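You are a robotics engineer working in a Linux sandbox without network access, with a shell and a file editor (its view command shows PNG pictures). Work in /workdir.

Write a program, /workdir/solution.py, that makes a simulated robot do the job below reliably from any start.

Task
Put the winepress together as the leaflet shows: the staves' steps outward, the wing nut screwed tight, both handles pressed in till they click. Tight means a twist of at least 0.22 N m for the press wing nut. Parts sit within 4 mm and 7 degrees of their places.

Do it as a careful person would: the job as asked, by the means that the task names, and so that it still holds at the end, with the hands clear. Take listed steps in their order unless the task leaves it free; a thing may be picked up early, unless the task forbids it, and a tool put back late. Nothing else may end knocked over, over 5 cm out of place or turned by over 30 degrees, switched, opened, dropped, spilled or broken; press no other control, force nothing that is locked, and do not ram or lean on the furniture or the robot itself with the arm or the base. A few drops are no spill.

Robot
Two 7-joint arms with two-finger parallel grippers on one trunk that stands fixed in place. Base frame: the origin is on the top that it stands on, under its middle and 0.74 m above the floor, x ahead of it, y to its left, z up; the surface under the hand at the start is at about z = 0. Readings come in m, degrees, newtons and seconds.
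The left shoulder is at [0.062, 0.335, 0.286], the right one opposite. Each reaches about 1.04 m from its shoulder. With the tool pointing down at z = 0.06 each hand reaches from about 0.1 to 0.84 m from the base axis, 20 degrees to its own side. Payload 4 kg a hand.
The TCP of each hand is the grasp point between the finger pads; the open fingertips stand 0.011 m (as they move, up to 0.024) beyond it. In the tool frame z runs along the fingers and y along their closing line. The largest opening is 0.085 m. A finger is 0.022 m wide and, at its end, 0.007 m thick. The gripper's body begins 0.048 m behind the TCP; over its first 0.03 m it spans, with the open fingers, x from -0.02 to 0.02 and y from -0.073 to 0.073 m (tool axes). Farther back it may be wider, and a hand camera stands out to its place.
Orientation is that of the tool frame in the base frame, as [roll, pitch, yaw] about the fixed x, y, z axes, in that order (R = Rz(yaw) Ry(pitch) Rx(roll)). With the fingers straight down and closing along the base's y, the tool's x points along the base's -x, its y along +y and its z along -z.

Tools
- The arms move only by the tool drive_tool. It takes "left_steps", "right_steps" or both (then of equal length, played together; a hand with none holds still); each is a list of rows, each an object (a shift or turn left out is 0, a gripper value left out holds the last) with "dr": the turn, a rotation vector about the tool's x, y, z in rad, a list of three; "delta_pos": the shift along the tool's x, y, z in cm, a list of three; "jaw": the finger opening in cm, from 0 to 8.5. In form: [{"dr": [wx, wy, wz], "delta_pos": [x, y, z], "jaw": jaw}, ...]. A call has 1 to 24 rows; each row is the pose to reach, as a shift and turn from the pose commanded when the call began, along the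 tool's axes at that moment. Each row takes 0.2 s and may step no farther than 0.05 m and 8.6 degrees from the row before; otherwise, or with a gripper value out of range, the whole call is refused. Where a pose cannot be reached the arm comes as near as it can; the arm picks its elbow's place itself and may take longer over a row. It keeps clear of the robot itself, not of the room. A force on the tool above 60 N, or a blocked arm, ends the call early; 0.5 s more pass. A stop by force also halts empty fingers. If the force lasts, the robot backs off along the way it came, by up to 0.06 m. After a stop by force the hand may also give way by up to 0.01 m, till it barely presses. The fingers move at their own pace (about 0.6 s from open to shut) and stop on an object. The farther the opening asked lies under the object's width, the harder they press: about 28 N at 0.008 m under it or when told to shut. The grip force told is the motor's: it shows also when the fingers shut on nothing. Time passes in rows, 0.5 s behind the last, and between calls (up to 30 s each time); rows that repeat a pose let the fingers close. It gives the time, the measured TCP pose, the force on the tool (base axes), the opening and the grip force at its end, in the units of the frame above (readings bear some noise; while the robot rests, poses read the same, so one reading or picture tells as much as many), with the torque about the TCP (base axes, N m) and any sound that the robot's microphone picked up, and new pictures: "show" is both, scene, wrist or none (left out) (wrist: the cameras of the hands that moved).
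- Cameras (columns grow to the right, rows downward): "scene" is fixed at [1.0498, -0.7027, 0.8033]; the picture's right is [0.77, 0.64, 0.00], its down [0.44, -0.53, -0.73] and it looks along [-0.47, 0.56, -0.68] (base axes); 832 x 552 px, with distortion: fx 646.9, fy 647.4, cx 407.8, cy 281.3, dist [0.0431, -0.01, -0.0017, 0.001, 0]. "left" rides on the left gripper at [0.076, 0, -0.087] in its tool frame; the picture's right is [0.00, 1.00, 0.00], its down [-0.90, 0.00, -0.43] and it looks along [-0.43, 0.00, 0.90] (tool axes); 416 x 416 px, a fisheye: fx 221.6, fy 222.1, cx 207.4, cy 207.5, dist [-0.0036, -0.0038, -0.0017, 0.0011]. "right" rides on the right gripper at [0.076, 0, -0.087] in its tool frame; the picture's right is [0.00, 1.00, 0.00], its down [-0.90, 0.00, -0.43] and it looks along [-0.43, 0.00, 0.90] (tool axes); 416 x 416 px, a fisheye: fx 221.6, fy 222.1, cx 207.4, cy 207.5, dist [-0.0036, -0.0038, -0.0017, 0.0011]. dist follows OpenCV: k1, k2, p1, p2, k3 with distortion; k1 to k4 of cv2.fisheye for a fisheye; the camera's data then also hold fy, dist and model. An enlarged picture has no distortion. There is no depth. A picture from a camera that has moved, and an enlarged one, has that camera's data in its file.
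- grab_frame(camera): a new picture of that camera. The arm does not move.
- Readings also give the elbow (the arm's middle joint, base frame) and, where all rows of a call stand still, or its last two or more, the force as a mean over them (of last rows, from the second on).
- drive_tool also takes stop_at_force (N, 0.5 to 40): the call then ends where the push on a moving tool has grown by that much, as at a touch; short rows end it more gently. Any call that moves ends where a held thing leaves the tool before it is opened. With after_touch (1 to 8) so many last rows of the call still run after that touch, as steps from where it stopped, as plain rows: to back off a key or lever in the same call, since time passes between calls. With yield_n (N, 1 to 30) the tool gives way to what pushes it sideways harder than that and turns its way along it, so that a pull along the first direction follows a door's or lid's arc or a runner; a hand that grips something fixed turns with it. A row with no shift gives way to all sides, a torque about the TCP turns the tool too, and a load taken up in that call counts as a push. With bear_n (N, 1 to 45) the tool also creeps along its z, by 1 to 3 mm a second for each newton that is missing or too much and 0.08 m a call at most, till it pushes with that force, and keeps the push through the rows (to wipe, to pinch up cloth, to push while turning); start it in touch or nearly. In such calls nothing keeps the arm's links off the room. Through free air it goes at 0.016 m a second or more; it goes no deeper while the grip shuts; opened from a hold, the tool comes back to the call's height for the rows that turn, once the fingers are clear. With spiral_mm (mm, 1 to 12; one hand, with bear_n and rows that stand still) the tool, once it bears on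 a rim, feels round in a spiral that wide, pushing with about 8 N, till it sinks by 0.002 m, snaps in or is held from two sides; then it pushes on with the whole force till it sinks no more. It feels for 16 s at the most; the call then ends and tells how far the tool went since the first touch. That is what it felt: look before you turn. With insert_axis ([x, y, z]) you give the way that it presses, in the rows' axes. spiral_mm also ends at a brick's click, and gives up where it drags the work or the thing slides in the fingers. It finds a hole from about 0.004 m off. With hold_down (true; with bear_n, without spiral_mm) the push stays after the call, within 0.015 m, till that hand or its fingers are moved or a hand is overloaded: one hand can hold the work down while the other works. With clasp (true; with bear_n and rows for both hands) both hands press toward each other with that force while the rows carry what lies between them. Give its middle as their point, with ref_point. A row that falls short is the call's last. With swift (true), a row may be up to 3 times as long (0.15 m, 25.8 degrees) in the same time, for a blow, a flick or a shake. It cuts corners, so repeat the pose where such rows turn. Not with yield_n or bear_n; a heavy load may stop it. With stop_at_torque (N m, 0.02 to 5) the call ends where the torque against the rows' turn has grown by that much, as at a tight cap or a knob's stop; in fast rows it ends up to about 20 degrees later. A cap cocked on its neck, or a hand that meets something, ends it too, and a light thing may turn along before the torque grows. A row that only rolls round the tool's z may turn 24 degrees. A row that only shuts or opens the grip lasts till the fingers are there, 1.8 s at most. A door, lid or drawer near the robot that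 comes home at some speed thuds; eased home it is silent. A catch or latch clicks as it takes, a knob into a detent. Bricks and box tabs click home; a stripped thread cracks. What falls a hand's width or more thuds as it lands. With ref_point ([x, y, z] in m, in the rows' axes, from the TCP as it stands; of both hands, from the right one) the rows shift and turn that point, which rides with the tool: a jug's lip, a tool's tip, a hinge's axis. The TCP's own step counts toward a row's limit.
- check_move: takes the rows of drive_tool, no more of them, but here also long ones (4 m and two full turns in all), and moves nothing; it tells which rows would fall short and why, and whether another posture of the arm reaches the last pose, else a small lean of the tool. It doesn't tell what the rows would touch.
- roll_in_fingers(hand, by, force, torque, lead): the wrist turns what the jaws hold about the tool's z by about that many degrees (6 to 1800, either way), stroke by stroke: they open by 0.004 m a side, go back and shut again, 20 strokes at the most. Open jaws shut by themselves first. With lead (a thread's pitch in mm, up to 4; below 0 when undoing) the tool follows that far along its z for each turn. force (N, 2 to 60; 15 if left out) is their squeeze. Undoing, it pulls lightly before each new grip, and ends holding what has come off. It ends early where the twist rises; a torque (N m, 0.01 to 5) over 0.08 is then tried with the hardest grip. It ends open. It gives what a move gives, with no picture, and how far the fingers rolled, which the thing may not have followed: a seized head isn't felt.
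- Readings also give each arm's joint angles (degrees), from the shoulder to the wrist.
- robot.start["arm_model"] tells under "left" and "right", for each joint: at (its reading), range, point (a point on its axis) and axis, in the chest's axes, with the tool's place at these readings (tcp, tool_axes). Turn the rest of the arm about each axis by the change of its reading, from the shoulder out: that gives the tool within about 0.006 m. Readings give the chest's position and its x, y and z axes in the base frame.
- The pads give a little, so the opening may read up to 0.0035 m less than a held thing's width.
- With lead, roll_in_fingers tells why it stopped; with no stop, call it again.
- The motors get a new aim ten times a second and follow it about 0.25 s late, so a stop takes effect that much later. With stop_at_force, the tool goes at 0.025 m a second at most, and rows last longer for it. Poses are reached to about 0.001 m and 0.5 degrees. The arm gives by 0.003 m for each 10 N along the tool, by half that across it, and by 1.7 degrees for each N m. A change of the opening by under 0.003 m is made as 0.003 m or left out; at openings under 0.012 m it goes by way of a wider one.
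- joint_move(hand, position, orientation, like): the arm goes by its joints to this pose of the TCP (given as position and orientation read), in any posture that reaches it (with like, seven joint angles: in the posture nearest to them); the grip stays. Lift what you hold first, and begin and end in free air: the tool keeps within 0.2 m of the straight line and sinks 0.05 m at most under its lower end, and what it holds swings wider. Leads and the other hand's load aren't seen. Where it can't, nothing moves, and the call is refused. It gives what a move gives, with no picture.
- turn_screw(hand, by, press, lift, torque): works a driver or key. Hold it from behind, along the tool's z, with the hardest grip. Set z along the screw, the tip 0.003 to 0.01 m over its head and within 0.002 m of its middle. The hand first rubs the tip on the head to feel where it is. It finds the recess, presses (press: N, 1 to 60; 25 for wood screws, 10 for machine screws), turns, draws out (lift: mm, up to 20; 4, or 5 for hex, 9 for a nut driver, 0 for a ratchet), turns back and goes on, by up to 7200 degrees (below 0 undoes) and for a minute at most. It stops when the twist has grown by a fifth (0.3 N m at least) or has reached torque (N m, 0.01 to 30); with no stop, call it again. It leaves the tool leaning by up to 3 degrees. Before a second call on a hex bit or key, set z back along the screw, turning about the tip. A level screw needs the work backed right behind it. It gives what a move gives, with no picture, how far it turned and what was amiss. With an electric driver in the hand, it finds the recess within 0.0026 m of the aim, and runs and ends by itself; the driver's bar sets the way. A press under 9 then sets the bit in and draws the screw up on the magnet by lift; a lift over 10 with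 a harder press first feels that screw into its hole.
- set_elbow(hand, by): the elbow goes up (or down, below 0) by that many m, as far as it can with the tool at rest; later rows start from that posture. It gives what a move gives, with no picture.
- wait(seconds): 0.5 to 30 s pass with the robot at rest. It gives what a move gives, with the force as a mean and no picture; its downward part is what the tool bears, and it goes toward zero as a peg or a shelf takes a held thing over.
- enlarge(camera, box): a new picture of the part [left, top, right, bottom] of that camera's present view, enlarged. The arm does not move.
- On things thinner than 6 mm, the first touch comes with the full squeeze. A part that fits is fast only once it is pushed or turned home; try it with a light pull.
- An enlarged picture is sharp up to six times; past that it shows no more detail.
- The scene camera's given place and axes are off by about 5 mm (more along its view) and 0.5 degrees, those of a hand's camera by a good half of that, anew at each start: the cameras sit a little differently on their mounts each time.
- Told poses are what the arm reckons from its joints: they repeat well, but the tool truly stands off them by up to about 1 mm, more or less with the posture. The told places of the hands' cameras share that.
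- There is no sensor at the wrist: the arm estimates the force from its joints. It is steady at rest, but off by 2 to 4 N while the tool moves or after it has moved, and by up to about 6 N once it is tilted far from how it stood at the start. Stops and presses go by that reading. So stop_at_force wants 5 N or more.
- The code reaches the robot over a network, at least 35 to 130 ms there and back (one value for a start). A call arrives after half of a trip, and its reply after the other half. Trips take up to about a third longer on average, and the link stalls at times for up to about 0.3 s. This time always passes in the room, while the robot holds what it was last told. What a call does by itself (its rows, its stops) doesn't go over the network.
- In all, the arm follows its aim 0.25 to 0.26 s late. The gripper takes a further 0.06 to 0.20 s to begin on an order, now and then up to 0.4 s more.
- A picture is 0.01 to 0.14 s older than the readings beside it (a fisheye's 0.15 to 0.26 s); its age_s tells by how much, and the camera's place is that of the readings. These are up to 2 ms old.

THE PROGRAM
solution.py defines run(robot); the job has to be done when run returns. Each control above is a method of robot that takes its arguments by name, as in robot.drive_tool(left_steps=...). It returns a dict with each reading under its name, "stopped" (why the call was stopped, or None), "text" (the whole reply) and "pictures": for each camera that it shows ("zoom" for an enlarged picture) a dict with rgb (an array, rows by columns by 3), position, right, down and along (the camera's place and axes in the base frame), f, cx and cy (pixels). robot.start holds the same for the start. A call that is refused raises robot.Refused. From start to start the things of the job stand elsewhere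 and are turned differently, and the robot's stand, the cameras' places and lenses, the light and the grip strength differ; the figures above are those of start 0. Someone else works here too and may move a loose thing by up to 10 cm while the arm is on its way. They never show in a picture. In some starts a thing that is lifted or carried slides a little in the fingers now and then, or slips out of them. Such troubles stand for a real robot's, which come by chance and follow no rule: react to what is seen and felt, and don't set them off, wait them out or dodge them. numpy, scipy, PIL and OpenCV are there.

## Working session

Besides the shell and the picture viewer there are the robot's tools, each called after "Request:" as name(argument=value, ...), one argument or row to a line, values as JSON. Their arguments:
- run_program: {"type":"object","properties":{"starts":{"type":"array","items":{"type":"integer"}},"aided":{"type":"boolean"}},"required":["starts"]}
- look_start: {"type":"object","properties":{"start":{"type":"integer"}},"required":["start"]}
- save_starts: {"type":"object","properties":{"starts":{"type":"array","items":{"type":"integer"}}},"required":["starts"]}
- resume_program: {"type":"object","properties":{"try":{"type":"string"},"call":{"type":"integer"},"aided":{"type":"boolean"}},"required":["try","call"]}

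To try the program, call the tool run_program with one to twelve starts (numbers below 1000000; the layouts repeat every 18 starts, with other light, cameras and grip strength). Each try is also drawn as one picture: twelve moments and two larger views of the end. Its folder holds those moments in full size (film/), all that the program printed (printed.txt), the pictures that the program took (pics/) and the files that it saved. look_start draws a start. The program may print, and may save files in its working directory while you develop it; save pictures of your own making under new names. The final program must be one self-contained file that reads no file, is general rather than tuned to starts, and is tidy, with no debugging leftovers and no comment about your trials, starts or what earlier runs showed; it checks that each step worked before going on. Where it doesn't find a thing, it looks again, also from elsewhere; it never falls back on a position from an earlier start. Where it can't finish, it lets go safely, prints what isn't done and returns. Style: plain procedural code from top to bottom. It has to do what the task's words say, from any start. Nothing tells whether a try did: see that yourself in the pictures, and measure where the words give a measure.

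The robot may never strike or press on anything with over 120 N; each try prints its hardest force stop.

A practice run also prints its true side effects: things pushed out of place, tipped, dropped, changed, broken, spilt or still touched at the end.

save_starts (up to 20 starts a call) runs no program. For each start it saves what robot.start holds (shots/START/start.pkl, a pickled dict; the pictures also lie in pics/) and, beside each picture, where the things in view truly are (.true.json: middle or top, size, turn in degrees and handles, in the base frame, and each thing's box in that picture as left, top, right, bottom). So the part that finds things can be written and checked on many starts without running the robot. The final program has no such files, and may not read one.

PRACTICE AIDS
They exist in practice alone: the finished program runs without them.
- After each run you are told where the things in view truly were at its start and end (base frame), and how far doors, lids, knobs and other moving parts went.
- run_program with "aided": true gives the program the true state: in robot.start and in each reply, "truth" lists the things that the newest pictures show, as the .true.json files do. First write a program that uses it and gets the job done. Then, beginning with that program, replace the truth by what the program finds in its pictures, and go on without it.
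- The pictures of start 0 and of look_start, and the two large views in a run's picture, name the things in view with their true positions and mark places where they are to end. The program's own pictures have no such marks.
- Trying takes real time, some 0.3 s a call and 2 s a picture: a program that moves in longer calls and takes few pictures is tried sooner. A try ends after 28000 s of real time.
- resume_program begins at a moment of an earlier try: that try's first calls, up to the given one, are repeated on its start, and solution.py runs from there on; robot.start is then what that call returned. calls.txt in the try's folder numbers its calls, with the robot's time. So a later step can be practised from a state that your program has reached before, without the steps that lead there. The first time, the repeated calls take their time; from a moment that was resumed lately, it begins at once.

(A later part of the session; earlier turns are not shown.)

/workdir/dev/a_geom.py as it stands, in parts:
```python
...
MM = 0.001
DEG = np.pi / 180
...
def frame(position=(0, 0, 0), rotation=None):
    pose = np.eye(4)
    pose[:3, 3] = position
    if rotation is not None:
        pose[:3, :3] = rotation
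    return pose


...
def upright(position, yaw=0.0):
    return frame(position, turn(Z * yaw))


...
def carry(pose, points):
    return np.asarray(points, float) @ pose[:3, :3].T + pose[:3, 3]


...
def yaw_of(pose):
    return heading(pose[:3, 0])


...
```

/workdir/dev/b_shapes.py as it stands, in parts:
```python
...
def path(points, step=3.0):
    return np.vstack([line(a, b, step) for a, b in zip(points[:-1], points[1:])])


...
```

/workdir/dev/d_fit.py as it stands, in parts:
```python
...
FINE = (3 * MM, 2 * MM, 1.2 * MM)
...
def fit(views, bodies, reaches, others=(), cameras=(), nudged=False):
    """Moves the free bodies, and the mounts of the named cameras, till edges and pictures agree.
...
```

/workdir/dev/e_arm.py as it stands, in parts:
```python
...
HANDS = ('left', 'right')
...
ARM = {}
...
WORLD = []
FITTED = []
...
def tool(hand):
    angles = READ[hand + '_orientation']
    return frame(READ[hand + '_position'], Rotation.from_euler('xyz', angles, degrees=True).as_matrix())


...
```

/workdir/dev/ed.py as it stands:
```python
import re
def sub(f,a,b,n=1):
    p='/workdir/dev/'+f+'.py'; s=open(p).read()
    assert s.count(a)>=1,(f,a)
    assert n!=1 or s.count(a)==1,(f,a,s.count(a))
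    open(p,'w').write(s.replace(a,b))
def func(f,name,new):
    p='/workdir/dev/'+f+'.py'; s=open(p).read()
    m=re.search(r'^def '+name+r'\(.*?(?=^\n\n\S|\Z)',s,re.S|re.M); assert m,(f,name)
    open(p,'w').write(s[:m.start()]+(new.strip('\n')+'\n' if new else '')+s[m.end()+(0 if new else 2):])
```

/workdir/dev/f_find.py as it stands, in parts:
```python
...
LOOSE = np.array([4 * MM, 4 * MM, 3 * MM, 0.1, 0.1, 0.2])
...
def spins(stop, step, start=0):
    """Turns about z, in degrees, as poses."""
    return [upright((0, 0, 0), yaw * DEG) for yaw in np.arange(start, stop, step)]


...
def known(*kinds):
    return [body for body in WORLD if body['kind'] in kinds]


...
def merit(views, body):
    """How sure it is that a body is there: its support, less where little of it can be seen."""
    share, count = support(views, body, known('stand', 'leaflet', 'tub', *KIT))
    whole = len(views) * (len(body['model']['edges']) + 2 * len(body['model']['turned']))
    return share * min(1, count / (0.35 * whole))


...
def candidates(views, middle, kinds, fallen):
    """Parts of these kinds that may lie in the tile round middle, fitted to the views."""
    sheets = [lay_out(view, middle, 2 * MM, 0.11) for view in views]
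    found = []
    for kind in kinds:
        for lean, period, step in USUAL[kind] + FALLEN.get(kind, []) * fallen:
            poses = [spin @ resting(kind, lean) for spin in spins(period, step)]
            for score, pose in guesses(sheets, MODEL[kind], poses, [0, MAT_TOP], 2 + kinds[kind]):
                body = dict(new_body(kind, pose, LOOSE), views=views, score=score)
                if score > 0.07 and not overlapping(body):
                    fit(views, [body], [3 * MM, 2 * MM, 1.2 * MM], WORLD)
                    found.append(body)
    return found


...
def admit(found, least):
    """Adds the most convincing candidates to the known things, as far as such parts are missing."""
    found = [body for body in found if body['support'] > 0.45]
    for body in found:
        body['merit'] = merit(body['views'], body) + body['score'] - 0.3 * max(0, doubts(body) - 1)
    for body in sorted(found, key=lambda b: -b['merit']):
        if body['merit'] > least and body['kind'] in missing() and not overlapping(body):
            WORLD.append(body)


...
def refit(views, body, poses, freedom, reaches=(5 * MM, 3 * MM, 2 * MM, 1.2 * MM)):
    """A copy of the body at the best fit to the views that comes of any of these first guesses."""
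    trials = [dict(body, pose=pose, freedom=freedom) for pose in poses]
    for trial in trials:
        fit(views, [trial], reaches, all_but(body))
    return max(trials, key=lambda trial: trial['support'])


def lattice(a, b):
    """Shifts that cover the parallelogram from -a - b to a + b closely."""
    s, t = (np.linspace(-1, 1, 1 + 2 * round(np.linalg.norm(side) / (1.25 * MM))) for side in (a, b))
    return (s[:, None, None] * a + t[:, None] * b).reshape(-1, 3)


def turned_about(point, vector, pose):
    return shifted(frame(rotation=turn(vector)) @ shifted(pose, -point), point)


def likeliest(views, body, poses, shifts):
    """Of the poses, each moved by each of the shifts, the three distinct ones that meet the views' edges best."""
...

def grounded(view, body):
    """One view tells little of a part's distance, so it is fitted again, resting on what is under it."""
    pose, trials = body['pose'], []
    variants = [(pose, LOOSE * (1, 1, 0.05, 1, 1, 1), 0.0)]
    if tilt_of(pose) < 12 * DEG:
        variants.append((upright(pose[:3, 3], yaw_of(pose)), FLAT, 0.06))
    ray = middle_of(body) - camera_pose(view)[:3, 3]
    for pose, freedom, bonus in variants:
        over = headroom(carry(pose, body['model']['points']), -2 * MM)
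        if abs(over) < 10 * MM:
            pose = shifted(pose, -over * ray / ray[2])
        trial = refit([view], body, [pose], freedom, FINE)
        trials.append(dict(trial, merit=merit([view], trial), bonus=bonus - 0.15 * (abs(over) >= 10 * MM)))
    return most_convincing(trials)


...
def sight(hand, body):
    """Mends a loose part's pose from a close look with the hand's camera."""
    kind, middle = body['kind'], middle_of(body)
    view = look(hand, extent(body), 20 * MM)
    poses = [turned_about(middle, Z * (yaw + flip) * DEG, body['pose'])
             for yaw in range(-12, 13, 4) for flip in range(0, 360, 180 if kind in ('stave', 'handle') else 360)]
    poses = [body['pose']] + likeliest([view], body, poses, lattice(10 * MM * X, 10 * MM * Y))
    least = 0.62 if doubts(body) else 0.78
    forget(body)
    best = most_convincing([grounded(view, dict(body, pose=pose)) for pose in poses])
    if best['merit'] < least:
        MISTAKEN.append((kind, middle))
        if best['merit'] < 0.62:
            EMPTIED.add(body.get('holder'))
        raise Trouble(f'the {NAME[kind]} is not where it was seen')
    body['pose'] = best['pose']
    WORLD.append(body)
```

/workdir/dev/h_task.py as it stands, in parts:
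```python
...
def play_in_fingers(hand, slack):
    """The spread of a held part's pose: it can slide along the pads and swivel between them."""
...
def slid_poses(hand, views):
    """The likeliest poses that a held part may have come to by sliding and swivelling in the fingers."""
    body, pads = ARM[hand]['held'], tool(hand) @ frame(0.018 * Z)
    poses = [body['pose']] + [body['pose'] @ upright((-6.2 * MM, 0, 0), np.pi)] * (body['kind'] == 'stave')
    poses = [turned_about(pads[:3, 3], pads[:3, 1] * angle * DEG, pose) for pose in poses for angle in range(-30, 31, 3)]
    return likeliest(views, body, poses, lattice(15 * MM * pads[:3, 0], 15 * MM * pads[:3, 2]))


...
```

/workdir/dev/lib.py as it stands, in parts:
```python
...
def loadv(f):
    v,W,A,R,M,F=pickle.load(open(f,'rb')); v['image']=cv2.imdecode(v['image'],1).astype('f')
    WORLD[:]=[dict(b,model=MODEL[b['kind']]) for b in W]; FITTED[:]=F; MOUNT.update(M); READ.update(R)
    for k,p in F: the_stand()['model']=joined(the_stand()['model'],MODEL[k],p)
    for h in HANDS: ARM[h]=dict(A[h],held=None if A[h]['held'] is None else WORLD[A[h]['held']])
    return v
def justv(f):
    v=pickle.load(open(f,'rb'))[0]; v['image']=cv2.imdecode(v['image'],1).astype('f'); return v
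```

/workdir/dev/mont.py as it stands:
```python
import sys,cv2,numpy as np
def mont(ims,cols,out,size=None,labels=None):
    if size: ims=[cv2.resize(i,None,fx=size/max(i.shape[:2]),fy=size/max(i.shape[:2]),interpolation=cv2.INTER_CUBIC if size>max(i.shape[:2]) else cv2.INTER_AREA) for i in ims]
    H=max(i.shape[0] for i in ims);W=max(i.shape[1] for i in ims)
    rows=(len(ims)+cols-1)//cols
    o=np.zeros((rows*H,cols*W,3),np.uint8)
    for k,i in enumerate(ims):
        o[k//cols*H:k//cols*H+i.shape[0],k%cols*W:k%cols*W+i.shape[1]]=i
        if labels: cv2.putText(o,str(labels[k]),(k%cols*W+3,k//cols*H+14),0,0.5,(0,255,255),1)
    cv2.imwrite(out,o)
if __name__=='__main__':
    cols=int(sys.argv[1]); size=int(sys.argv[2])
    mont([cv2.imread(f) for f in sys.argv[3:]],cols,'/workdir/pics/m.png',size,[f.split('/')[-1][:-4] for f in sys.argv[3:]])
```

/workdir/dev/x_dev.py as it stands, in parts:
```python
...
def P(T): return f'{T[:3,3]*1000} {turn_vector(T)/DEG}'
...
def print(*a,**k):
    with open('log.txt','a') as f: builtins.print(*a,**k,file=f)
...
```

```bash
cd /workdir; sed -n '/^== 6 /,/^== 7 /p;/^== 10 /,/^== 11 /p;/^== 17 /,$p' runs/026_start10/log.txt | cut -c1-250
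```

```text
== 6 stave [387s #269 1013r]
  sight [392s #272 1022r] [-3.02 -0.41  0.  ] [-0.   -0.    0.48] z 8.0 tilt 0 0.90
  take [392s #272 1022r] right [ 563.   -305.11  113.11] cost 1.1 crowd 0.0 lean 0,0 w 11 jaw 23 
  watch [400s #279 1039r] [-2.08  0.37  0.29] [-0.88 -0.75 -0.67] st [0. 0.] 0.0 stave=0.94/301
      [402s #280 1045r] go r [ 555.  -191.3  144.7] F [ 0.7 -0.1  0.5] Tz -0.02 o 0.0 stopped in row 8 (right hand): the held thing left the tool; 
Trying again: the stave slipped out of the fingers.
world [408s #287 1058r] stand(582,-41,-0;-179,0|0.97) mat(516,297,0;3,0|0.68) rack(514,-305,0;0,0|0.55) leaflet(312,-80,-0;-4,0|0.79) tub(319,-576,0;-2,0|0.70) block(466,-286,10;1,1|1.32) plate(409,-379,10;3,0|1.28) collar(376,-278,10;0,1|1.28) nut(6
world [408s #306 1182r] stand(582,-41,-0;-179,0|0.97) mat(516,297,0;3,0|0.69) rack(514,-305,0;0,0|0.55) leaflet(312,-80,-0;-4,0|0.79) tub(319,-578,0;-0,0|0.99) block(466,-286,10;0,1|1.34) collar(376,-278,10;0,1|1.30) nut(647,420,9;37,1|1.26) plate(40
  sight [462s #309 1196r] [-3.33  0.17  0.  ] [-0.   -0.    0.48] z 8.0 tilt 0 0.91
  take [462s #309 1196r] right [ 562.88 -360.53  113.11] cost 1.1 crowd 0.0 lean 0,0 w 11 jaw 23 
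  watch [469s #316 1213r] [-2.09  0.23  0.33] [-0.65 -0.7  -0.82] st [0. 0.] 0.0 stave=0.94/293
  legs 193@39 140@68 17@159
  watch [478s #323 1238r] [ 3.73  0.53 -2.14] [-0.02  0.51  2.09] st [ 0.32 -0.11] -0.0 stave=0.96/261 stand=0.89/2031
  watch [480s #326 1243r] [-0.69 -0.15 -0.22] [ 0.57  0.09 -1.53] st [-0.33  0.41] 0.0 stave=0.94/220 stand=0.93/1201
  push [484s #328 1252r] True [0.34 0.52 2.32] F [-0.8 -1.1  7.2] o 0.0108 q [ 16  49 -36  71  28  68   2]
  seat [486s #332 1259r] True [ 0.44 -0.18  0.6 ] [-0.03 -0.03  0.19] st [ 0.05 -0.21] stave=0.97/239 stand=0.95/938
== 7 stave [486s #332 1259r]
== 10 wide [671s #458 1676r]
  sight [684s #464 1695r] [-0.44 -1.31 -0.31] [ 0.08 -0.06  0.18] z 8.0 tilt 0 0.86
  take [684s #464 1696r] left [606.76 310.2   34.59] cost 0.7 crowd 0.0 lean 0,0 w 13 jaw 25 
  watch [692s #471 1712r] [-0.01 -0.92 -0.99] [-0.34  0.13  0.72] st [0. 0.] 0.0 wide=0.86/560
      [694s #472 1716r] go l [575.7 203.9  67.5] F [-0.8 -0.8  1.7] Tz 0.04 o 0.0 stopped in row 5 (left hand): the held thing left the tool; 
Trying again: the wide hoop slipped out of the fingers.
world [701s #479 1730r] stand(582,-42,-0;-179,0|0.97) mat(516,297,0;3,0|0.69) rack(514,-305,0;0,0|0.55) leaflet(312,-80,-0;-4,0|0.79) tub(319,-578,0;-0,0|0.99) block(466,-286,10;0,1|1.34) collar(376,-278,10;0,1|1.30) nut(647,420,9;37,1|1.26) plate(40
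world [701s #498 1813r] stand(582,-42,-0;-179,0|0.97) mat(516,297,0;3,0|0.69) rack(514,-305,0;0,0|0.55) leaflet(313,-80,0;-4,0|0.72) tub(319,-578,0;-0,0|0.99) collar(376,-278,10;0,1|1.32) block(466,-286,10;0,1|1.32) nut(647,420,9;37,1|1.26) plate(409
Trying again: the wide hoop is not where it was seen.
world [743s #507 1835r] stand(582,-42,-0;-179,0|0.97) mat(516,297,0;3,0|0.69) rack(514,-305,0;0,0|0.55) leaflet(313,-80,0;-4,0|0.72) tub(319,-578,0;-0,0|0.99) collar(376,-278,10;0,1|1.32) block(466,-286,10;0,1|1.32) nut(647,420,9;37,1|1.26) plate(409
world [743s #526 1920r] stand(582,-42,-0;-179,0|0.97) mat(516,297,0;3,0|0.69) rack(514,-305,0;0,0|0.55) leaflet(313,-80,0;-4,0|0.73) tub(319,-578,0;-0,0|0.99) collar(376,-278,11;0,1|1.33) block(466,-286,10;0,2|1.31) nut(647,420,9;37,0|1.28) plate(409
  sight [778s #529 1933r] [-0.74  0.24 -0.31] [ 0.03 -0.06 11.48] z 8.0 tilt 0 0.71
  take [778s #529 1933r] left [556.76 111.43  34.59] cost 0.7 crowd 0.0 lean 0,0 w 13 jaw 25 
Trying again: the fingers missed the wide hoop.
world [791s #540 1957r] stand(582,-42,-0;-179,0|0.97) mat(516,297,0;3,0|0.69) rack(514,-305,0;0,0|0.55) leaflet(313,-80,0;-4,0|0.73) tub(319,-578,0;-0,0|0.99) collar(376,-278,11;0,1|1.33) block(466,-286,10;0,2|1.31) nut(647,420,9;37,0|1.28) plate(409
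world [791s #559 2038r] stand(582,-42,-0;-179,0|0.97) mat(516,297,0;3,0|0.69) rack(514,-305,0;0,0|0.55) leaflet(313,-80,0;-4,0|0.73) tub(319,-578,0;-0,0|0.99) collar(376,-278,11;0,1|1.32) block(466,-286,10;0,2|1.31) nut(647,420,9;37,1|1.28) plate(409
  sight [828s #562 2049r] [-0.49 -1.15 -0.49] [ 0.25  0.01 -0.05] z 8.0 tilt 0 0.89
  take [828s #562 2049r] left [590.02 247.59  34.59] cost 0.7 crowd 0.0 lean 0,0 w 13 jaw 25 
  watch [836s #569 2070r] [-0.39 -1.31 -0.79] [-0.06 -0.13  0.25] st [0. 0.] 0.0 wide=0.80/568
  legs 90@71 215@192
  watch [844s #575 2091r] [-0.27  0.32  1.47] [ 0.27  0.35 -0.94] st [-0.   -0.07] -0.0 wide=0.89/541 stand=0.85/2524
  watch [846s #579 2100r] [ 0.88  0.99 -1.5 ] [ 0.03 -0.04  0.13] st [-0.05  0.47] 0.0 wide=0.84/812 stand=0.86/3348
  push [853s #581 2116r] True [ 0.47 -0.27  0.59] F [-2.6  0.   4. ] o 0.014 q [ 36  47  -8  74   6  59 -44]
  seat [856s #585 2124r] True [-0.35 -0.36  0.29] [-0.02  0.29 -0.14] st [0.14 0.11] wide=0.90/295 stand=0.90/2286
== 11 narrow [856s #585 2124r]
== 17 handle [1315s #901 3801r]
  sight [1328s #907 3829r] [ 0.32 -0.15 -0.9 ] [  0.68   0.08 178.14] z 8.0 tilt 0 0.91
  take [1328s #907 3831r] left [400.61 185.18  61.83] cost 0.0 crowd 0.0 lean 0,0 w 22 jaw 34 
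      [1338s #912 3846r] go l [400.5 185.   94. ] F [-0.7 -1.5 -1.5] Tz 0.02 o 0.0 stopped in row 5 (left hand): the held thing left the tool; 
Trying again: the handle slipped out of the fingers.
world [1344s #919 3858r] stand(581,-42,-0;-180,0|0.97) mat(516,297,0;3,0|0.69) rack(514,-305,0;0,0|0.55) leaflet(313,-80,0;-4,0|0.73) tub(319,-578,0;-0,0|0.99) handle(465,189,9;6,1|1.16) {'handle': 1}
world [1344s #938 3925r] stand(581,-42,-0;-180,0|0.97) mat(516,297,0;3,0|0.69) rack(511,-305,0;0,0|0.75) leaflet(313,-80,0;-4,0|0.73) tub(319,-578,0;-0,0|0.99) handle(400,186,9;2,0|1.14) handle(465,190,9;3,1|1.12) {}
  sight [1373s #941 3943r] [ 0.67 -0.42 -0.71] [-0.18 -0.45  8.06] z 8.0 tilt 0 0.85
  take [1373s #941 3945r] left [400.24 185.58  61.83] cost 0.1 crowd 0.0 lean 0,0 w 22 jaw 34 
  watch [1382s #948 3966r] [-0.32 -0.08 -0.48] [ 0.06 -0.48  0.  ] st [0. 0.] 0.0 handle=0.96/93
  legs 167@40 83@190
  watch [1388s #953 3982r] [-1.34 -0.05  0.49] [-0.47  0.19 -0.01] st [-0.24  0.03] 0.0 handle=0.96/73 stand=0.89/1369
  watch [1390s #957 3990r] [ 1.07 -0.12 -0.74] [0.1  0.13 0.  ] st [ 0.41 -0.1 ] -0.1 handle=0.97/129 stand=0.88/2112
  push [1393s #959 4002r] True [ 0.34 -0.27  0.02] F [-1.   0.2  2.6] o 0.0219 q [ 33  44  -8  59   6  78 -16]
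  seat [1396s #963 4011r] True [ 0.33 -0.41  0.21] [-0.31  0.03 -0.1 ] st [0.43 0.14] handle=0.92/104 stand=0.90/544
      [1408s #974 4072r] press_handle l [541.2 -23.1 239.7] F [-2.7  1.5 16.9] Tz 0.18 o 0.0 heard: snap
  pressed [1411s #976 4089r] {'heard', 'snap'}
== 18 handle [1411s #976 4089r]
  sight [1416s #979 4101r] [ 0.05 -1.84 -0.92] [  -0.67    0.89 -175.57] z 8.0 tilt 0 0.91
  take [1416s #979 4102r] left [464.61 191.55  63.73] cost 1.0 crowd 0.0 lean 12,12 w 22 jaw 34 
  watch [1425s #986 4121r] [-0.25 -0.46 -1.84] [-0.52 -0.86 -0.24] st [0. 0.] 0.0 handle=0.94/98
  legs 139@42 87@177 69@191
  watch [1434s #993 4152r] [-0.09  1.02  0.86] [-0.87  0.49 -0.38] st [-0.63 -0.4 ] 0.0 handle=0.91/71 stand=0.83/1895
  watch [1435s #997 4159r] [ 0.48 -0.13 -0.27] [ 0.06 -0.06  0.02] st [0.29 0.46] -0.1 handle=0.91/122 stand=0.84/2822
  push [1438s #999 4175r] True [ 0.04  0.   -0.13] F [-1.   0.9  2.5] o 0.0216 q [ 36  47   0  52   4  69 -12]
  seat [1441s #1003 4185r] True [-0.09  0.18 -0.05] [-0.02  0.03 -0.18] st [ 0.29 -0.19] handle=0.92/85 stand=0.92/1385
      [1454s #1014 4256r] press_handle l [622.2 -59.4 240.1] F [-4.3  1.9 13.9] Tz 0.1 o 0.0 heard: snap
  pressed [1457s #1016 4273r] {'heard', 'snap'}
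END [1462s #1019 4286r] 19 stand [581.86 -41.57   0.  ] [  -0.    -0.  -179.5]
    stave r 55.1 z 37.7 tilt 0.1 yaw -144.0;    stave r 55.8 z 36.6 tilt 0.1 yaw -180.0;    stave r 55.3 z 37.1 tilt 0.1 yaw -107.8;    stave r 55.2 z 36.4 tilt 0.4 yaw 143.3;    stave r 55.9 z 36.5 tilt 0.4 yaw -69.9;    stave r 56.0 z 36.7 tilt 0.3
```

```bash
cd /workdir/runs/026_start10; ls | grep -E "_10_" | tr '\n' ' '; grep -n "^world" log.txt | sed -n '12,18p' | grep -o "wide([^)]*)"; ls film | head -20
```

```text
d114_10_sight.jpg d115_10_watch.jpg d116_10_watch.jpg d117_10_sight_bad.jpg d118_10_sight.jpg d119_10_sight.jpg d120_10_watch.jpg d121_10_watch.jpg d122_10_watch.jpg d123_10_watch.jpg d124_10_watch.jpg d125_10_watch.jpg d126_10_watch.jpg d127_10_seat.jpg d128_10_seat.jpg v0464_10_sight_left.pkl v0470_10_watch_left.pkl v0471_10_watch_scene.pkl v0477_10_find_press_left.pkl v0478_10_find_press_right.pkl v0479_10_find_press_scene.pkl v0480_10_survey_left.pkl v0481_10_survey_right.pkl v0482_10_survey_scene.pkl v0483_10_tile_views_left.pkl v0484_10_tile_views_scene.pkl v0485_10_tile_views_left.pkl v0486_10_tile_views_scene.pkl v0487_10_tile_views_left.pkl v0488_10_tile_views_scene.pkl v0489_10_tile_views_left.pkl v0490_10_tile_views_scene.pkl v0491_10_tile_views_right.pkl v0492_10_tile_views_scene.pkl v0493_10_tile_views_right.pkl v0494_10_tile_views_scene.pkl v0495_10_tile_views_right.pkl v0496_10_tile_views_scene.pkl v0497_10_tile_views_right.pkl v0498_10_tile_views_scene.pkl v0501_10_sight_left.pkl v0505_10_find_press_left.pkl v0506_10_find_press_right.pkl v0507_10_find_press_scene.pkl v0508_10_survey_left.pkl v0509_10_survey_right.pkl v0510_10_survey_scene.pkl v0511_10_tile_views_left.pkl v0512_10_tile_views_scene.pkl v0513_10_tile_views_left.pkl v0514_10_tile_views_scene.pkl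 v0515_10_tile_views_left.pkl v0516_10_tile_views_scene.pkl v0517_10_tile_views_left.pkl v0518_10_tile_views_scene.pkl v0519_10_tile_views_right.pkl v0520_10_tile_views_scene.pkl v0521_10_tile_views_right.pkl v0522_10_tile_views_scene.pkl v0523_10_tile_views_right.pkl v0524_10_tile_views_scene.pkl v0525_10_tile_views_right.pkl v0526_10_tile_views_scene.pkl v0529_10_sight_left.pkl v0538_10_find_press_left.pkl v0539_10_find_press_right.pkl v0540_10_find_press_scene.pkl v0541_10_survey_left.pkl v0542_10_survey_right.pkl v0543_10_survey_scene.pkl v0544_10_tile_views_left.pkl v0545_10_tile_views_scene.pkl v0546_10_tile_views_left.pkl v0547_10_tile_views_scene.pkl v0548_10_tile_views_left.pkl v0549_10_tile_views_scene.pkl v0550_10_tile_views_left.pkl v0551_10_tile_views_scene.pkl v0552_10_tile_views_right.pkl v0553_10_tile_views_scene.pkl v0554_10_tile_views_right.pkl v0555_10_tile_views_scene.pkl v0556_10_tile_views_right.pkl v0557_10_tile_views_scene.pkl v0558_10_tile_views_right.pkl v0559_10_tile_views_scene.pkl v0562_10_sight_left.pkl v0568_10_watch_left.pkl v0569_10_watch_scene.pkl v0574_10_watch_scene.pkl v0575_10_watch_right.pkl v0577_10_watch_left.pkl v0578_10_watch_right.pkl v0579_10_watch_scene.pkl v0584_10_seen_seated_left.pkl v0585_10_seen_seated_scene.pkl wide(608,172,8;103,0|0.99)
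00_0s.png
01_51s.png
02_106s.png
03_170s.png
04_273s.png
05_408s.png
06_606s.png
07_740s.png
08_834s.png
09_1029s.png
10_1274s.png
11_1463s.png
```

```bash
cd /workdir/runs/026_start10; grep -o "wide([^)]*)" log.txt; python3 ../../dev/mont.py 3 560 d117_10_sight_bad.jpg d118_10_sight.jpg d119_10_sight.jpg
```

```text
wide(601,233,8;86,0|1.00)
wide(601,233,8;86,0|1.00)
wide(601,233,8;86,0|1.00)
wide(601,233,8;86,0|1.01)
wide(601,233,8;86,0|1.01)
wide(601,233,8;86,0|1.01)
wide(608,171,9;38,0|0.83)
wide(608,172,8;39,0|0.84)
wide(607,172,8;50,0|0.84)
wide(608,172,8;103,0|0.99)
```

View /workdir/pics/m.png

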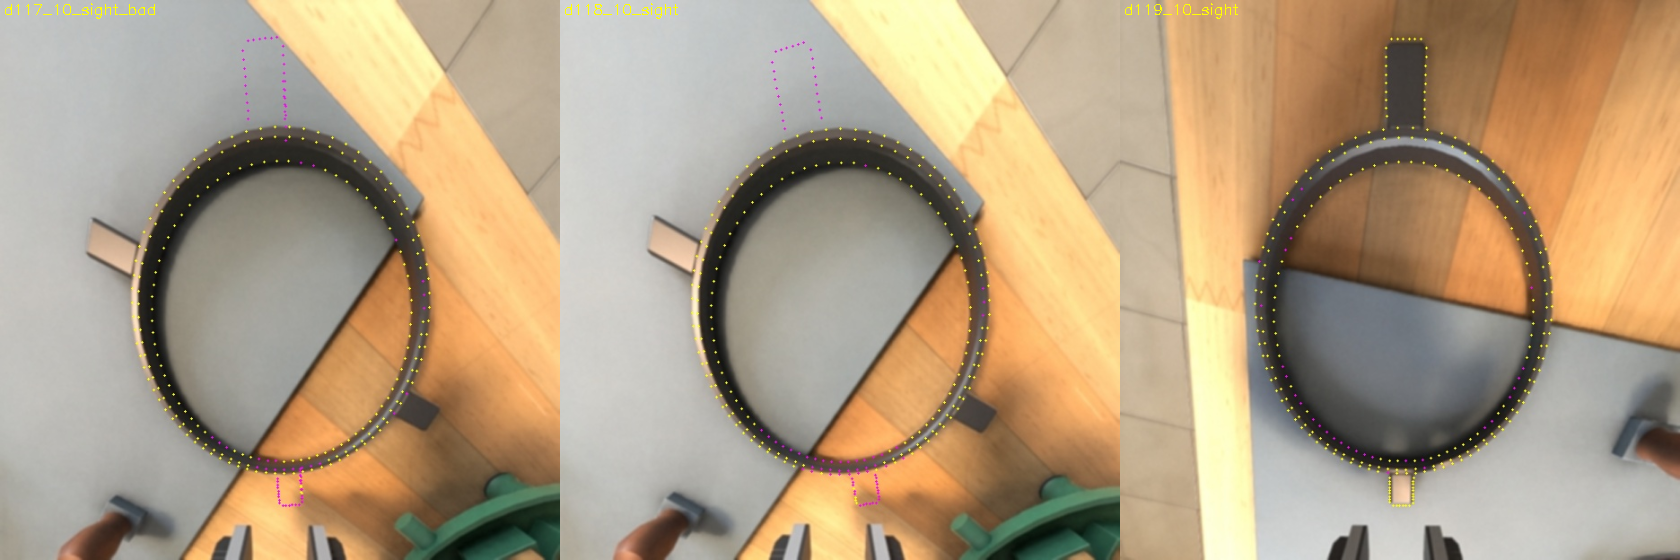

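```bash
cd /workdir; cat > /tmp/flip.py <<'E'
exec(open('/workdir/dev/lib.py').read())
import glob,re
FL=upright((-6.2*MM,0,0),np.pi)
for d in sys.argv[1:]:
    fs=sorted(glob.glob(f'/workdir/runs/{d}/v*_*.pkl'))
    groups=[]
    for f in fs:
        m=re.match(r'v(\d+)_(\d+)_(.*)_(left|right|scene)\.pkl',os.path.basename(f)); n,k,fn,c=int(m[1]),int(m[2]),m[3],m[4]
        if k>9 or fn not in('watch','seen_seated','sight'): continue
        if groups and groups[-1][0]==fn and groups[-1][1]==n-1: groups[-1][1]=n; groups[-1][2].append(f); groups[-1][3].append(c)
        else: groups.append([fn,n,[f],[c],k])
    out={}
    for fn,n,F,C,k in groups:
        if fn=='sight': continue
        vs=[justv(f) for f in F[:-1]]+[loadv(F[-1])]
        if fn=='watch':
            h=[h for h in HANDS if ARM[h]['held']][0]; b=ARM[h]['held']; fr=play_in_fingers(h,2)
            key='lift' if C[0]==h and b['pose'][2,3]<.05 else 'far' if h not in C else 'near'
            a=refit(vs,b,[b['pose']],fr,FINE); z=refit(vs,b,[b['pose']@FL],fr,FINE)
            if a['support']<.85: 
                a=max(a,refit(vs,b,slid_poses(h,vs),fr,FINE),key=lambda t:t['support']*(t['pose'][:3,0]@b['pose'][:3,0]>0))
        else:
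            b=[b for b in WORLD if 'seat' in b][0]; fr=LOOSE*(0.4,0.4,0.7,0.3,0.3,0.2); key='seat'
            a=refit(vs,b,[b['pose']],fr,FINE); z=refit(vs,b,[b['pose']@upright((0,0,0),np.pi)],fr,FINE)
        out.setdefault(key,[]).append(f"{a['support']:.2f}/{z['support']:.2f}")
    for k,v in out.items(): print(d,k,*v)
E
(python3 /tmp/flip.py 026_start10 026_start13 025_start3 024_start0 > /tmp/f1.txt &  python3 /tmp/flip.py 026_start7 026_start17 025_start5 024_start2 > /tmp/f2.txt; wait); cat /tmp/f1.txt /tmp/f2.txt | sort -k2,2 -s
```

```text
026_start10 far 0.84/0.47 0.91/0.52 0.91/0.40 0.88/0.54 0.66/0.78 0.80/0.67 0.96/0.85 0.92/0.68 0.97/0.77 0.95/0.50 0.96/0.61
026_start13 far 0.85/0.61 0.87/0.63 0.85/0.51 0.86/0.64 0.95/0.62 0.90/0.53 0.98/0.43 0.91/0.45 0.97/0.54 0.94/0.42
025_start3 far 0.98/0.97 0.95/0.77 0.97/0.81 0.96/0.51 0.92/0.67 0.96/0.43 0.95/0.54 0.94/0.41 0.98/0.66 0.92/0.75
024_start0 far 0.92/0.43 0.95/0.70 0.87/0.72 0.94/0.81 0.92/0.89 0.98/0.84 0.87/0.79 0.89/0.56 0.93/0.63 0.95/0.58
026_start7 far 0.96/0.81 0.94/0.57 0.97/0.86 0.91/0.54 0.94/0.65 0.93/0.72 0.88/0.55 0.92/0.80 0.93/0.61 0.96/0.74
026_start17 far 0.92/0.38 0.88/0.44 0.85/0.62 0.92/0.48 0.83/0.72 0.94/0.84 0.93/0.86 0.87/0.52 0.81/0.59 0.93/0.57
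025_start5 far 0.85/0.37 0.93/0.48 0.96/0.57 0.91/0.73 0.94/0.50 0.90/0.84 0.95/0.70 0.92/0.80 0.89/0.60 0.96/0.59
024_start2 far 0.95/0.44 0.93/0.74 0.87/0.36 0.85/0.82 0.88/0.51 0.93/0.71 0.87/0.82 0.92/0.62 0.86/0.47 0.89/0.52
026_start10 lift 0.98/0.43 0.93/0.45 0.95/0.50 0.96/0.48 0.96/0.63 0.96/0.47 0.67/0.93 0.93/0.74 0.94/0.42 0.94/0.56 0.95/0.54 0.98/0.38 0.95/0.57 0.82/0.63 0.91/0.71 0.88/0.69 0.89/0.45 0.88/0.40
026_start13 lift 0.94/0.63 0.96/0.66 0.96/0.68 0.90/0.59 0.95/0.62 0.94/0.59 0.95/0.59 0.97/0.65 0.97/0.65 0.94/0.59
025_start3 lift 0.95/0.48 0.97/0.70 0.96/0.53 0.98/0.54 0.97/0.51 0.98/0.58 0.95/0.52 0.98/0.45 0.99/0.65 0.96/0.62
026_start7 lift 0.94/0.64 0.99/0.62 0.95/0.63 0.98/0.68 0.89/0.66 0.97/0.66 0.93/0.62 0.96/0.57 0.91/0.71 0.94/0.58
026_start17 lift 0.90/0.66 0.91/0.52 0.93/0.45 0.90/0.47 0.94/0.67 0.93/0.42 0.92/0.66 0.93/0.59 0.90/0.67 0.94/0.56
025_start5 lift 0.99/0.74 0.98/0.60 0.98/0.68 0.95/0.67 0.96/0.58 0.99/0.69 0.99/0.66 0.98/0.63 0.99/0.74 0.98/0.63
026_start10 near 0.95/0.57 0.94/0.52 0.93/0.68 0.95/0.69 0.94/0.68 0.96/0.73 0.94/0.69 0.90/0.60 0.95/0.50 0.96/0.55
026_start13 near 0.95/0.65 0.94/0.61 0.91/0.64 0.97/0.60 0.91/0.52 0.94/0.45 0.94/0.69 0.93/0.65 0.86/0.69 0.94/0.45 0.93/0.57
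025_start3 near 0.99/0.67 0.97/0.75 0.95/0.49 0.97/0.66 0.92/0.55 0.93/0.53 0.94/0.52 0.94/0.62 0.95/0.79 0.92/0.75
024_start0 near 0.95/0.39 0.93/0.54 0.94/0.69 0.95/0.62 0.98/0.77 0.95/0.77 0.95/0.69 0.95/0.64 0.95/0.48 0.95/0.66
026_start7 near 0.97/0.77 0.97/0.77 0.93/0.54 0.95/0.62 0.97/0.52 0.94/0.62 0.97/0.62 0.96/0.68 0.94/0.71 0.94/0.81
026_start17 near 0.86/0.53 0.90/0.47 0.91/0.60 0.92/0.57 0.97/0.77 0.94/0.70 0.90/0.71 0.90/0.54 0.92/0.53 0.90/0.63
025_start5 near 0.89/0.61 0.96/0.63 0.94/0.63 0.94/0.55 0.95/0.74 0.93/0.73 0.92/0.68 0.92/0.55 0.92/0.64 0.90/0.51
024_start2 near 0.95/0.59 0.91/0.54 0.94/0.56 0.96/0.76 0.99/0.79 0.94/0.72 0.93/0.77 0.96/0.56 0.93/0.60 0.95/0.65
026_start10 seat 0.95/0.52 0.95/0.55 0.98/0.49 0.93/0.62 0.97/0.64 0.97/0.75 0.98/0.58 0.97/0.62 0.93/0.51 0.95/0.50
026_start13 seat 0.90/0.66 0.92/0.65 0.92/0.53 0.97/0.70 0.98/0.49 0.97/0.50 0.98/0.48 0.95/0.54 0.96/0.66 0.95/0.64
025_start3 seat 0.96/0.66 0.96/0.66 0.99/0.63 0.93/0.57 0.96/0.52 0.99/0.50 0.98/0.59 0.95/0.53 0.96/0.62 1.00/0.65
024_start0 seat 0.91/0.59 0.93/0.49 0.92/0.59 0.98/0.56 0.96/0.72 0.98/0.65 0.96/0.64 0.97/0.56 0.94/0.59 0.88/0.53
026_start7 seat 0.97/0.72 0.92/0.60 0.97/0.64 0.93/0.50 0.97/0.52 0.95/0.55 0.97/0.54 0.97/0.48 0.96/0.64 0.98/0.72
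026_start17 seat 0.93/0.55 0.91/0.47 0.92/0.62 0.98/0.63 0.94/0.73 0.97/0.64 0.95/0.55 0.96/0.62 0.93/0.49 0.89/0.47
025_start5 seat 0.94/0.46 0.96/0.61 0.98/0.52 0.93/0.64 0.99/0.64 0.95/0.69 0.99/0.62 0.93/0.54 0.97/0.56 0.96/0.45
024_start2 seat 0.96/0.52 0.98/0.56 0.93/0.58 0.99/0.65 0.93/0.71 0.93/0.66 0.95/0.72 0.97/0.59 0.93/0.53 0.96/0.50
```

```bash
cd /workdir; sed -n '/^== 15 /,/^== 16 /p;/^== 17 /,/^== 18 /p' runs/026_start17/log.txt | cut -c1-330; echo; sed -n '/^== 17 /,/^END /p' runs/026_start7/log.txt | cut -c1-330; grep -m1 "^world" runs/026_start7/log.txt | grep -o "handle([^)]*)";  grep -m1 "^world" runs/026_start17/log.txt | grep -o "handle([^)]*)"
```

```text
== 15 collar [572s #436 1449r]
  sight [577s #439 1457r] [-1.18 -0.01 -1.05] [-0.12  0.49 -0.  ] z 0.0 tilt 0 0.98
  take [577s #439 1457r] right [ 315.9  -223.72   26.76] cost 1.6 crowd 0.1 lean 12,12 w 38 jaw 50 
      [588s #445 1474r] go r [ 315.8 -224.1   58.8] F [ 1.   0.8 -1.7] Tz 0.01 o 0.0157 stopped in row 5 (right hand): the held thing left the tool; 
Trying again: the thrust collar slipped out of the fingers.
world [594s #452 1488r] stand(563,18,-0;-157,0|0.97) mat(512,326,0;-0,0|0.77) rack(511,-254,0;0,0|0.55) leaflet(322,28,-0;-0,0|0.71) tub(320,-528,-0;0,0|0.92) nut(577,459,8;127,1|1.21) handle(430,268,16;-96,85|1.16) handle(471,194,15;68,83|1.05) {'collar': 1}
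world [594s #471 1559r] stand(563,18,-0;-157,0|0.97) mat(512,326,0;-0,0|0.77) rack(512,-255,0;0,0|0.73) leaflet(322,28,-0;-0,0|0.71) tub(320,-528,-0;0,0|0.92) collar(312,-228,1;-0,1|1.24) nut(577,460,8;127,1|1.21) handle(430,268,16;-109,85|1.13) handle(471,194,17;66,86|1.08) {}
  sight [626s #474 1568r] [-0.5  -0.24 -0.87] [-0.61  0.73 -0.  ] z 0.0 tilt 0 0.99
  take [626s #474 1568r] right [ 316.01 -227.79   26.76] cost 1.5 crowd 0.0 lean 12,12 w 38 jaw 50 
  watch [635s #482 1585r] [ 0.26 -0.   -0.34] [ 0.21 -0.11 -0.09] st [0. 0.] 0.0 collar=0.96/155
  legs 176@46 105@151 71@198
  watch [646s #490 1614r] [-0.85  1.41  2.66] [-0.29  2.61  0.12] st [0.18 0.2 ] -0.0 collar=0.95/166 stand=0.86/1720
  watch [648s #493 1619r] [ 0.02 -1.01 -0.37] [-0.11  0.25  0.1 ] st [-1.09 -0.27] -0.2 collar=0.96/187 stand=0.85/1666
  push [652s #495 1629r] True [0.14 0.36 0.05] F [-0.2  0.1  5.8] o 0.0371 q [ 33  54 -24  51  32  86  59]
  seat [655s #499 1638r] True [ 0.41 -0.15  0.22] [ 0.2  -0.18 -0.17] st [0.45 0.21] collar=1.00/166 stand=0.93/1273
== 16 nut [655s #499 1638r]
== 17 handle [985s #679 3020r]
Trying again: the handle is not where it was seen.
world [998s #688 3050r] stand(563,18,-0;-157,0|0.97) mat(512,326,0;-0,0|0.77) rack(512,-255,0;0,0|0.73) leaflet(322,28,-0;-0,0|0.71) tub(320,-528,-0;0,0|0.92) handle(430,268,16;-109,85|1.13) {'handle': 1}
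world [998s #707 3119r] stand(563,18,-0;-157,0|0.97) mat(512,326,0;-0,0|0.77) rack(512,-254,0;0,0|0.74) leaflet(322,28,-0;-0,0|0.75) tub(320,-528,-0;0,0|0.92) handle(430,268,16;-82,84|1.11) handle(504,238,16;40,87|0.89) {}
  sight [1027s #710 3129r] [0.4  0.14 0.46] [6.16 0.93 0.16] z 16.2 tilt 84 0.98
  take [1027s #710 3130r] left [543.27 267.48  34.43] cost 2.3 crowd 0.0 lean 46,37 w 22 jaw 34 
  watch [1036s #717 3147r] [-0.17  0.09  0.86] [ 0.66 -1.04  1.07] st [0. 0.] 0.0 handle=0.89/62
  legs 105@22 105@163 45@195
  watch [1045s #724 3170r] [ 0.01 -0.91  0.15] [ 0.24 -0.1   0.33] st [-0.05 -0.09] -0.1 handle=0.94/100 stand=0.84/1954
  watch [1047s #728 3175r] [ 0.46  0.54 -0.18] [0.02 0.01 0.06] st [0.1  0.11] -0.0 handle=0.92/119 stand=0.85/2119
  push [1051s #730 3186r] True [ 0.38 -0.11 -0.23] F [-0.3 -0.9 -0.1] o 0.022 q [ 57  30  27 102  14  16 -43]
  seat [1053s #734 3194r] True [-0.03 -0.45 -0.11] [-0.31 -0.03 -0.08] st [-0.27  0.03] handle=0.96/73 stand=0.91/633
      [1064s #742 3227r] press_handle l [610.3  16.3 240.3] F [1.1 0.8 6.8] Tz -0.01 o 0.0 heard: snap
  pressed [1066s #744 3240r] {'heard', 'snap'}
== 18 handle [1066s #744 3240r]

== 17 handle [913s #637 2755r]
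Trying again: the handle is not where it was seen.
world [925s #646 2779r] stand(425,-8,0;81,0|0.98) mat(462,276,0;-0,0|0.73) rack(460,-303,0;-0,0|0.59) leaflet(264,-36,-0;2,0|0.80) tub(269,-577,0;0,0|0.97) handle(408,198,15;172,83|1.18) {'handle': 1}
world [925s #665 2838r] stand(425,-8,0;81,0|0.98) mat(461,276,0;-0,0|0.74) rack(460,-303,0;-0,0|0.75) leaflet(264,-36,-0;2,0|0.80) tub(270,-579,0;1,0|0.97) handle(408,198,14;176,83|1.14) handle(521,126,15;177,83|1.01) {}
  sight [966s #668 2891r] [1.21 0.61 0.95] [-0.11  0.81  0.49] z 15.4 tilt 82 0.96
  take [966s #668 2909r] left [371.2  199.82  36.38] cost 3.4 crowd 0.0 lean 0,2 w 22 jaw 34 RELAY
  watch [992s #675 2943r] [-0.74 -0.39 -0.02] [-0.02  1.92  0.27] st [0. 0.] 0.0 handle=0.96/109
  legs 109@40
  watch [996s #679 2952r] [ 1.59  0.62 -1.34] [ 0.01  0.6  -0.03] st [0. 0.] 0.0 handle=0.96/114
  sight [1011s #688 2979r] [-0.64 -0.09 -0.53] [ 0.68 -0.54 -0.05] z 15.6 tilt 85 0.96
  take [1011s #688 2980r] left [449.   255.59  34.23] cost 2.7 crowd 0.0 lean 47,38 w 22 jaw 34 
  watch [1020s #695 3001r] [-0.46  0.56  0.19] [0.06 0.83 0.12] st [0. 0.] 0.0 handle=0.96/75
  legs 107@48 106@194
  watch [1028s #701 3027r] [ 0.19 -1.22 -2.14] [ 0.14 -1.04  0.14] st [0.   0.09] -0.0 handle=0.86/100 stand=0.89/1823
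  watch [1030s #705 3035r] [-0.58 -0.15 -0.18] [ 0.    0.05 -0.  ] st [-0.06  0.68] -0.1 handle=0.83/115 stand=0.90/2503
  push [1034s #707 3051r] True [ 0.22 -0.24 -0.09] F [1.6 1.6 3.3] o 0.022 q [-11  21 -39 120 -40  18  78]
  seat [1037s #711 3064r] True [-0.15  0.44  0.33] [ 0.82  0.07 -0.05] st [0.13 0.2 ] handle=0.92/60 stand=0.90/1427
      [1052s #722 3126r] press_handle l [452.5  29.8 240. ] F [-3.4  3.4 20.1] Tz -0.14 o 0.0 heard: snap
  pressed [1054s #724 3138r] {'heard', 'snap'}
== 18 handle [1054s #724 3138r]
  sight [1074s #727 3186r] [0.31 0.79 0.2 ] [0.62 0.82 0.92] z 15.3 tilt 82 0.93
  take [1074s #727 3203r] left [483.83 128.36  36.45] cost 3.2 crowd 0.0 lean 0,2 w 22 jaw 34 RELAY
  watch [1100s #735 3242r] [-0.44 -0.62 -0.19] [-0.01  1.93  0.13] st [0. 0.] 0.0 handle=0.91/108
  legs 393@234
  watch [1110s #742 3267r] [-1.12  0.44 -0.05] [-0.    0.57  0.08] st [0. 0.] 0.0 handle=0.94/102
  sight [1131s #752 3302r] [-0.18 -0.57  0.08] [ 1.3  -1.41  0.17] z 15.6 tilt 83 0.94
  take [1131s #752 3303r] right [ 348.29 -234.42   35.58] cost 2.7 crowd 0.0 lean 38,45 w 22 jaw 34 
  watch [1140s #759 3326r] [-0.63  0.83  0.52] [ 0.06 -1.58  0.19] st [0. 0.] 0.0 handle=0.90/67
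  legs 136@81 60@198
  watch [1150s #765 3354r] [-0.5  -2.38 -0.01] [0.26 0.16 0.41] st [-0.18 -0.72] 0.1 handle=0.95/109 stand=0.87/1058
  watch [1151s #769 3360r] [-0.67 -0.09 -0.7 ] [ 0.15 -0.11  0.31] st [-0.91 -0.12] 0.1 handle=0.93/133 stand=0.87/2074
  push [1155s #771 3372r] True [-0.12  0.21  0.12] F [-1.6 -0.9  2.9] o 0.022 q [126  42  83 127  -9  19 -52]
  seat [1157s #775 3382r] True [-0.08  0.57  0.1 ] [ 0.28 -0.07 -0.16] st [-0.35 -0.38] handle=0.91/80 stand=0.86/746
      [1169s #783 3417r] press_handle r [397.1 -44.5 239.8] F [ 0.6 -0.6  7.7] Tz 0.17 o 0.0 heard: snap
  pressed [1171s #785 3431r] {'heard', 'snap'}
END [1176s #788 3441r] 19 stand [423.97  -8.09   0.  ] [ 0.    0.   80.72]
handle(408,198,15;172,83|1.18)
handle(444,174,16;86,84|1.09)
handle(430,268,16;-96,85|1.16)
handle(471,194,15;68,83|1.05)
```

```bash
cd /workdir; cat > /tmp/e1.py <<'E'
exec(open('/workdir/dev/ed.py').read())
sub('h_task',"""    body, pads = ARM[hand]['held'], tool(hand) @ frame(0.018 * Z)
    poses = [body['pose']] + [body['pose'] @ upright((-6.2 * MM, 0, 0), np.pi)] * (body['kind'] == 'stave')
""","""    body, pads = ARM[hand]['held'], tool(hand) @ frame(0.018 * Z)
    poses = [body['pose']]
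    if body['kind'] == 'stave' and any(view['camera'] == hand for view in views):
        poses.append(body['pose'] @ upright((-6.2 * MM, 0, 0), np.pi))
""")
sub('f_find',"""    poses = [turned_about(middle, Z * (yaw + flip) * DEG, body['pose'])
             for yaw in range(-12, 13, 4) for flip in range(0, 360, 180 if kind in ('stave', 'handle') else 360)]
    poses = [body['pose']] + likeliest([view], body, poses, lattice(10 * MM * X, 10 * MM * Y))
""","""    poses = [turned_about(middle, Z * (yaw + flip) * DEG, body['pose'])
             for yaw in range(-12, 13, 4) for flip in range(0, 360, 180 if kind in ('stave', 'handle') else 360)]
    poses = [body['pose']] + likeliest([view], body, poses, lattice(10 * MM * X, 10 * MM * Y))
""")
sub('f_find',"""def grounded(view, body):""",'''def find_lugs(views, body):
    """Turns a hoop about its own axis till its lugs are where the views show them."""
    if body['kind'] in ('wide', 'narrow'):
        poses = likeliest(views, body, [body['pose'] @ spin for spin in spins(180, 2)], np.zeros((1, 3)))
        body.update(refit(views, body, poses, body['freedom'], FINE))


def grounded(view, body):''')
sub('f_find',"""        trial = refit([view], body, [pose], freedom, FINE)
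""","""        trial = refit([view], body, [pose], freedom, FINE)
        find_lugs([view], trial)
""")
sub('f_find',"""                    fit(views, [body], [3 * MM, 2 * MM, 1.2 * MM], WORLD)
                    found.append(body)
""","""                    fit(views, [body], FINE, WORLD)
                    if body['support'] > 0.45:
                        find_lugs(views, body)
                        found.append(body)
""")
sub('f_find',"""    found = [body for body in found if body['support'] > 0.45]
""","")
E
python3 /tmp/e1.py; cat > /tmp/t1.py <<'E'
exec(open('/workdir/dev/lib.py').read())
import glob
for f in sorted(glob.glob('/workdir/runs/026_start1[07]/v*_1[01]_sight_*.pkl')):
    v=loadv(f); look=lambda *a:v; k=('wide','narrow')[len(FITTED)-10]; b=known(k)[0]; y=yaw_of(b['pose'])/DEG; t=time.time()
    try: sight(v['camera'],b); print(f[-40:],round(y),round(yaw_of(b['pose'])/DEG,1),round(merit([v],b),2),round(time.time()-t,1))
    except Trouble as e: print(f,e)
vs=[justv('/workdir/runs/026_start10/'+n) for n in('v0487_10_tile_views_left.pkl',)]+[loadv('/workdir/runs/026_start10/v0488_10_tile_views_scene.pkl')]
m=known('mat')[0]
for mid in carry(m['pose'], [(0.085,-0.1,0)]):
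    t=time.time()
    for b in candidates(vs,mid,{'wide':1},True): print(P(b['pose']),b['support'],time.time()-t)
E
python3 /tmp/t1.py
```

```text
runs/026_start10/v0464_10_sight_left.pkl 86 -94.3 0.85 3.4
runs/026_start10/v0501_10_sight_left.pkl 38 103.0 0.92 3.5
runs/026_start10/v0529_10_sight_left.pkl 39 103.0 0.85 3.3
runs/026_start10/v0562_10_sight_left.pkl 103 103.0 0.9 3.4
runs/026_start10/v0589_11_sight_left.pkl 159 158.7 0.93 3.2
runs/026_start17/v0302_10_sight_left.pkl 90 90.3 0.91 3.3
runs/026_start17/v0330_11_sight_left.pkl 83 83.1 0.94 3.1
[608.28 171.41   8.73] [ -0.23   0.22 103.02] 0.7749467406118873 1.4031684398651123
```

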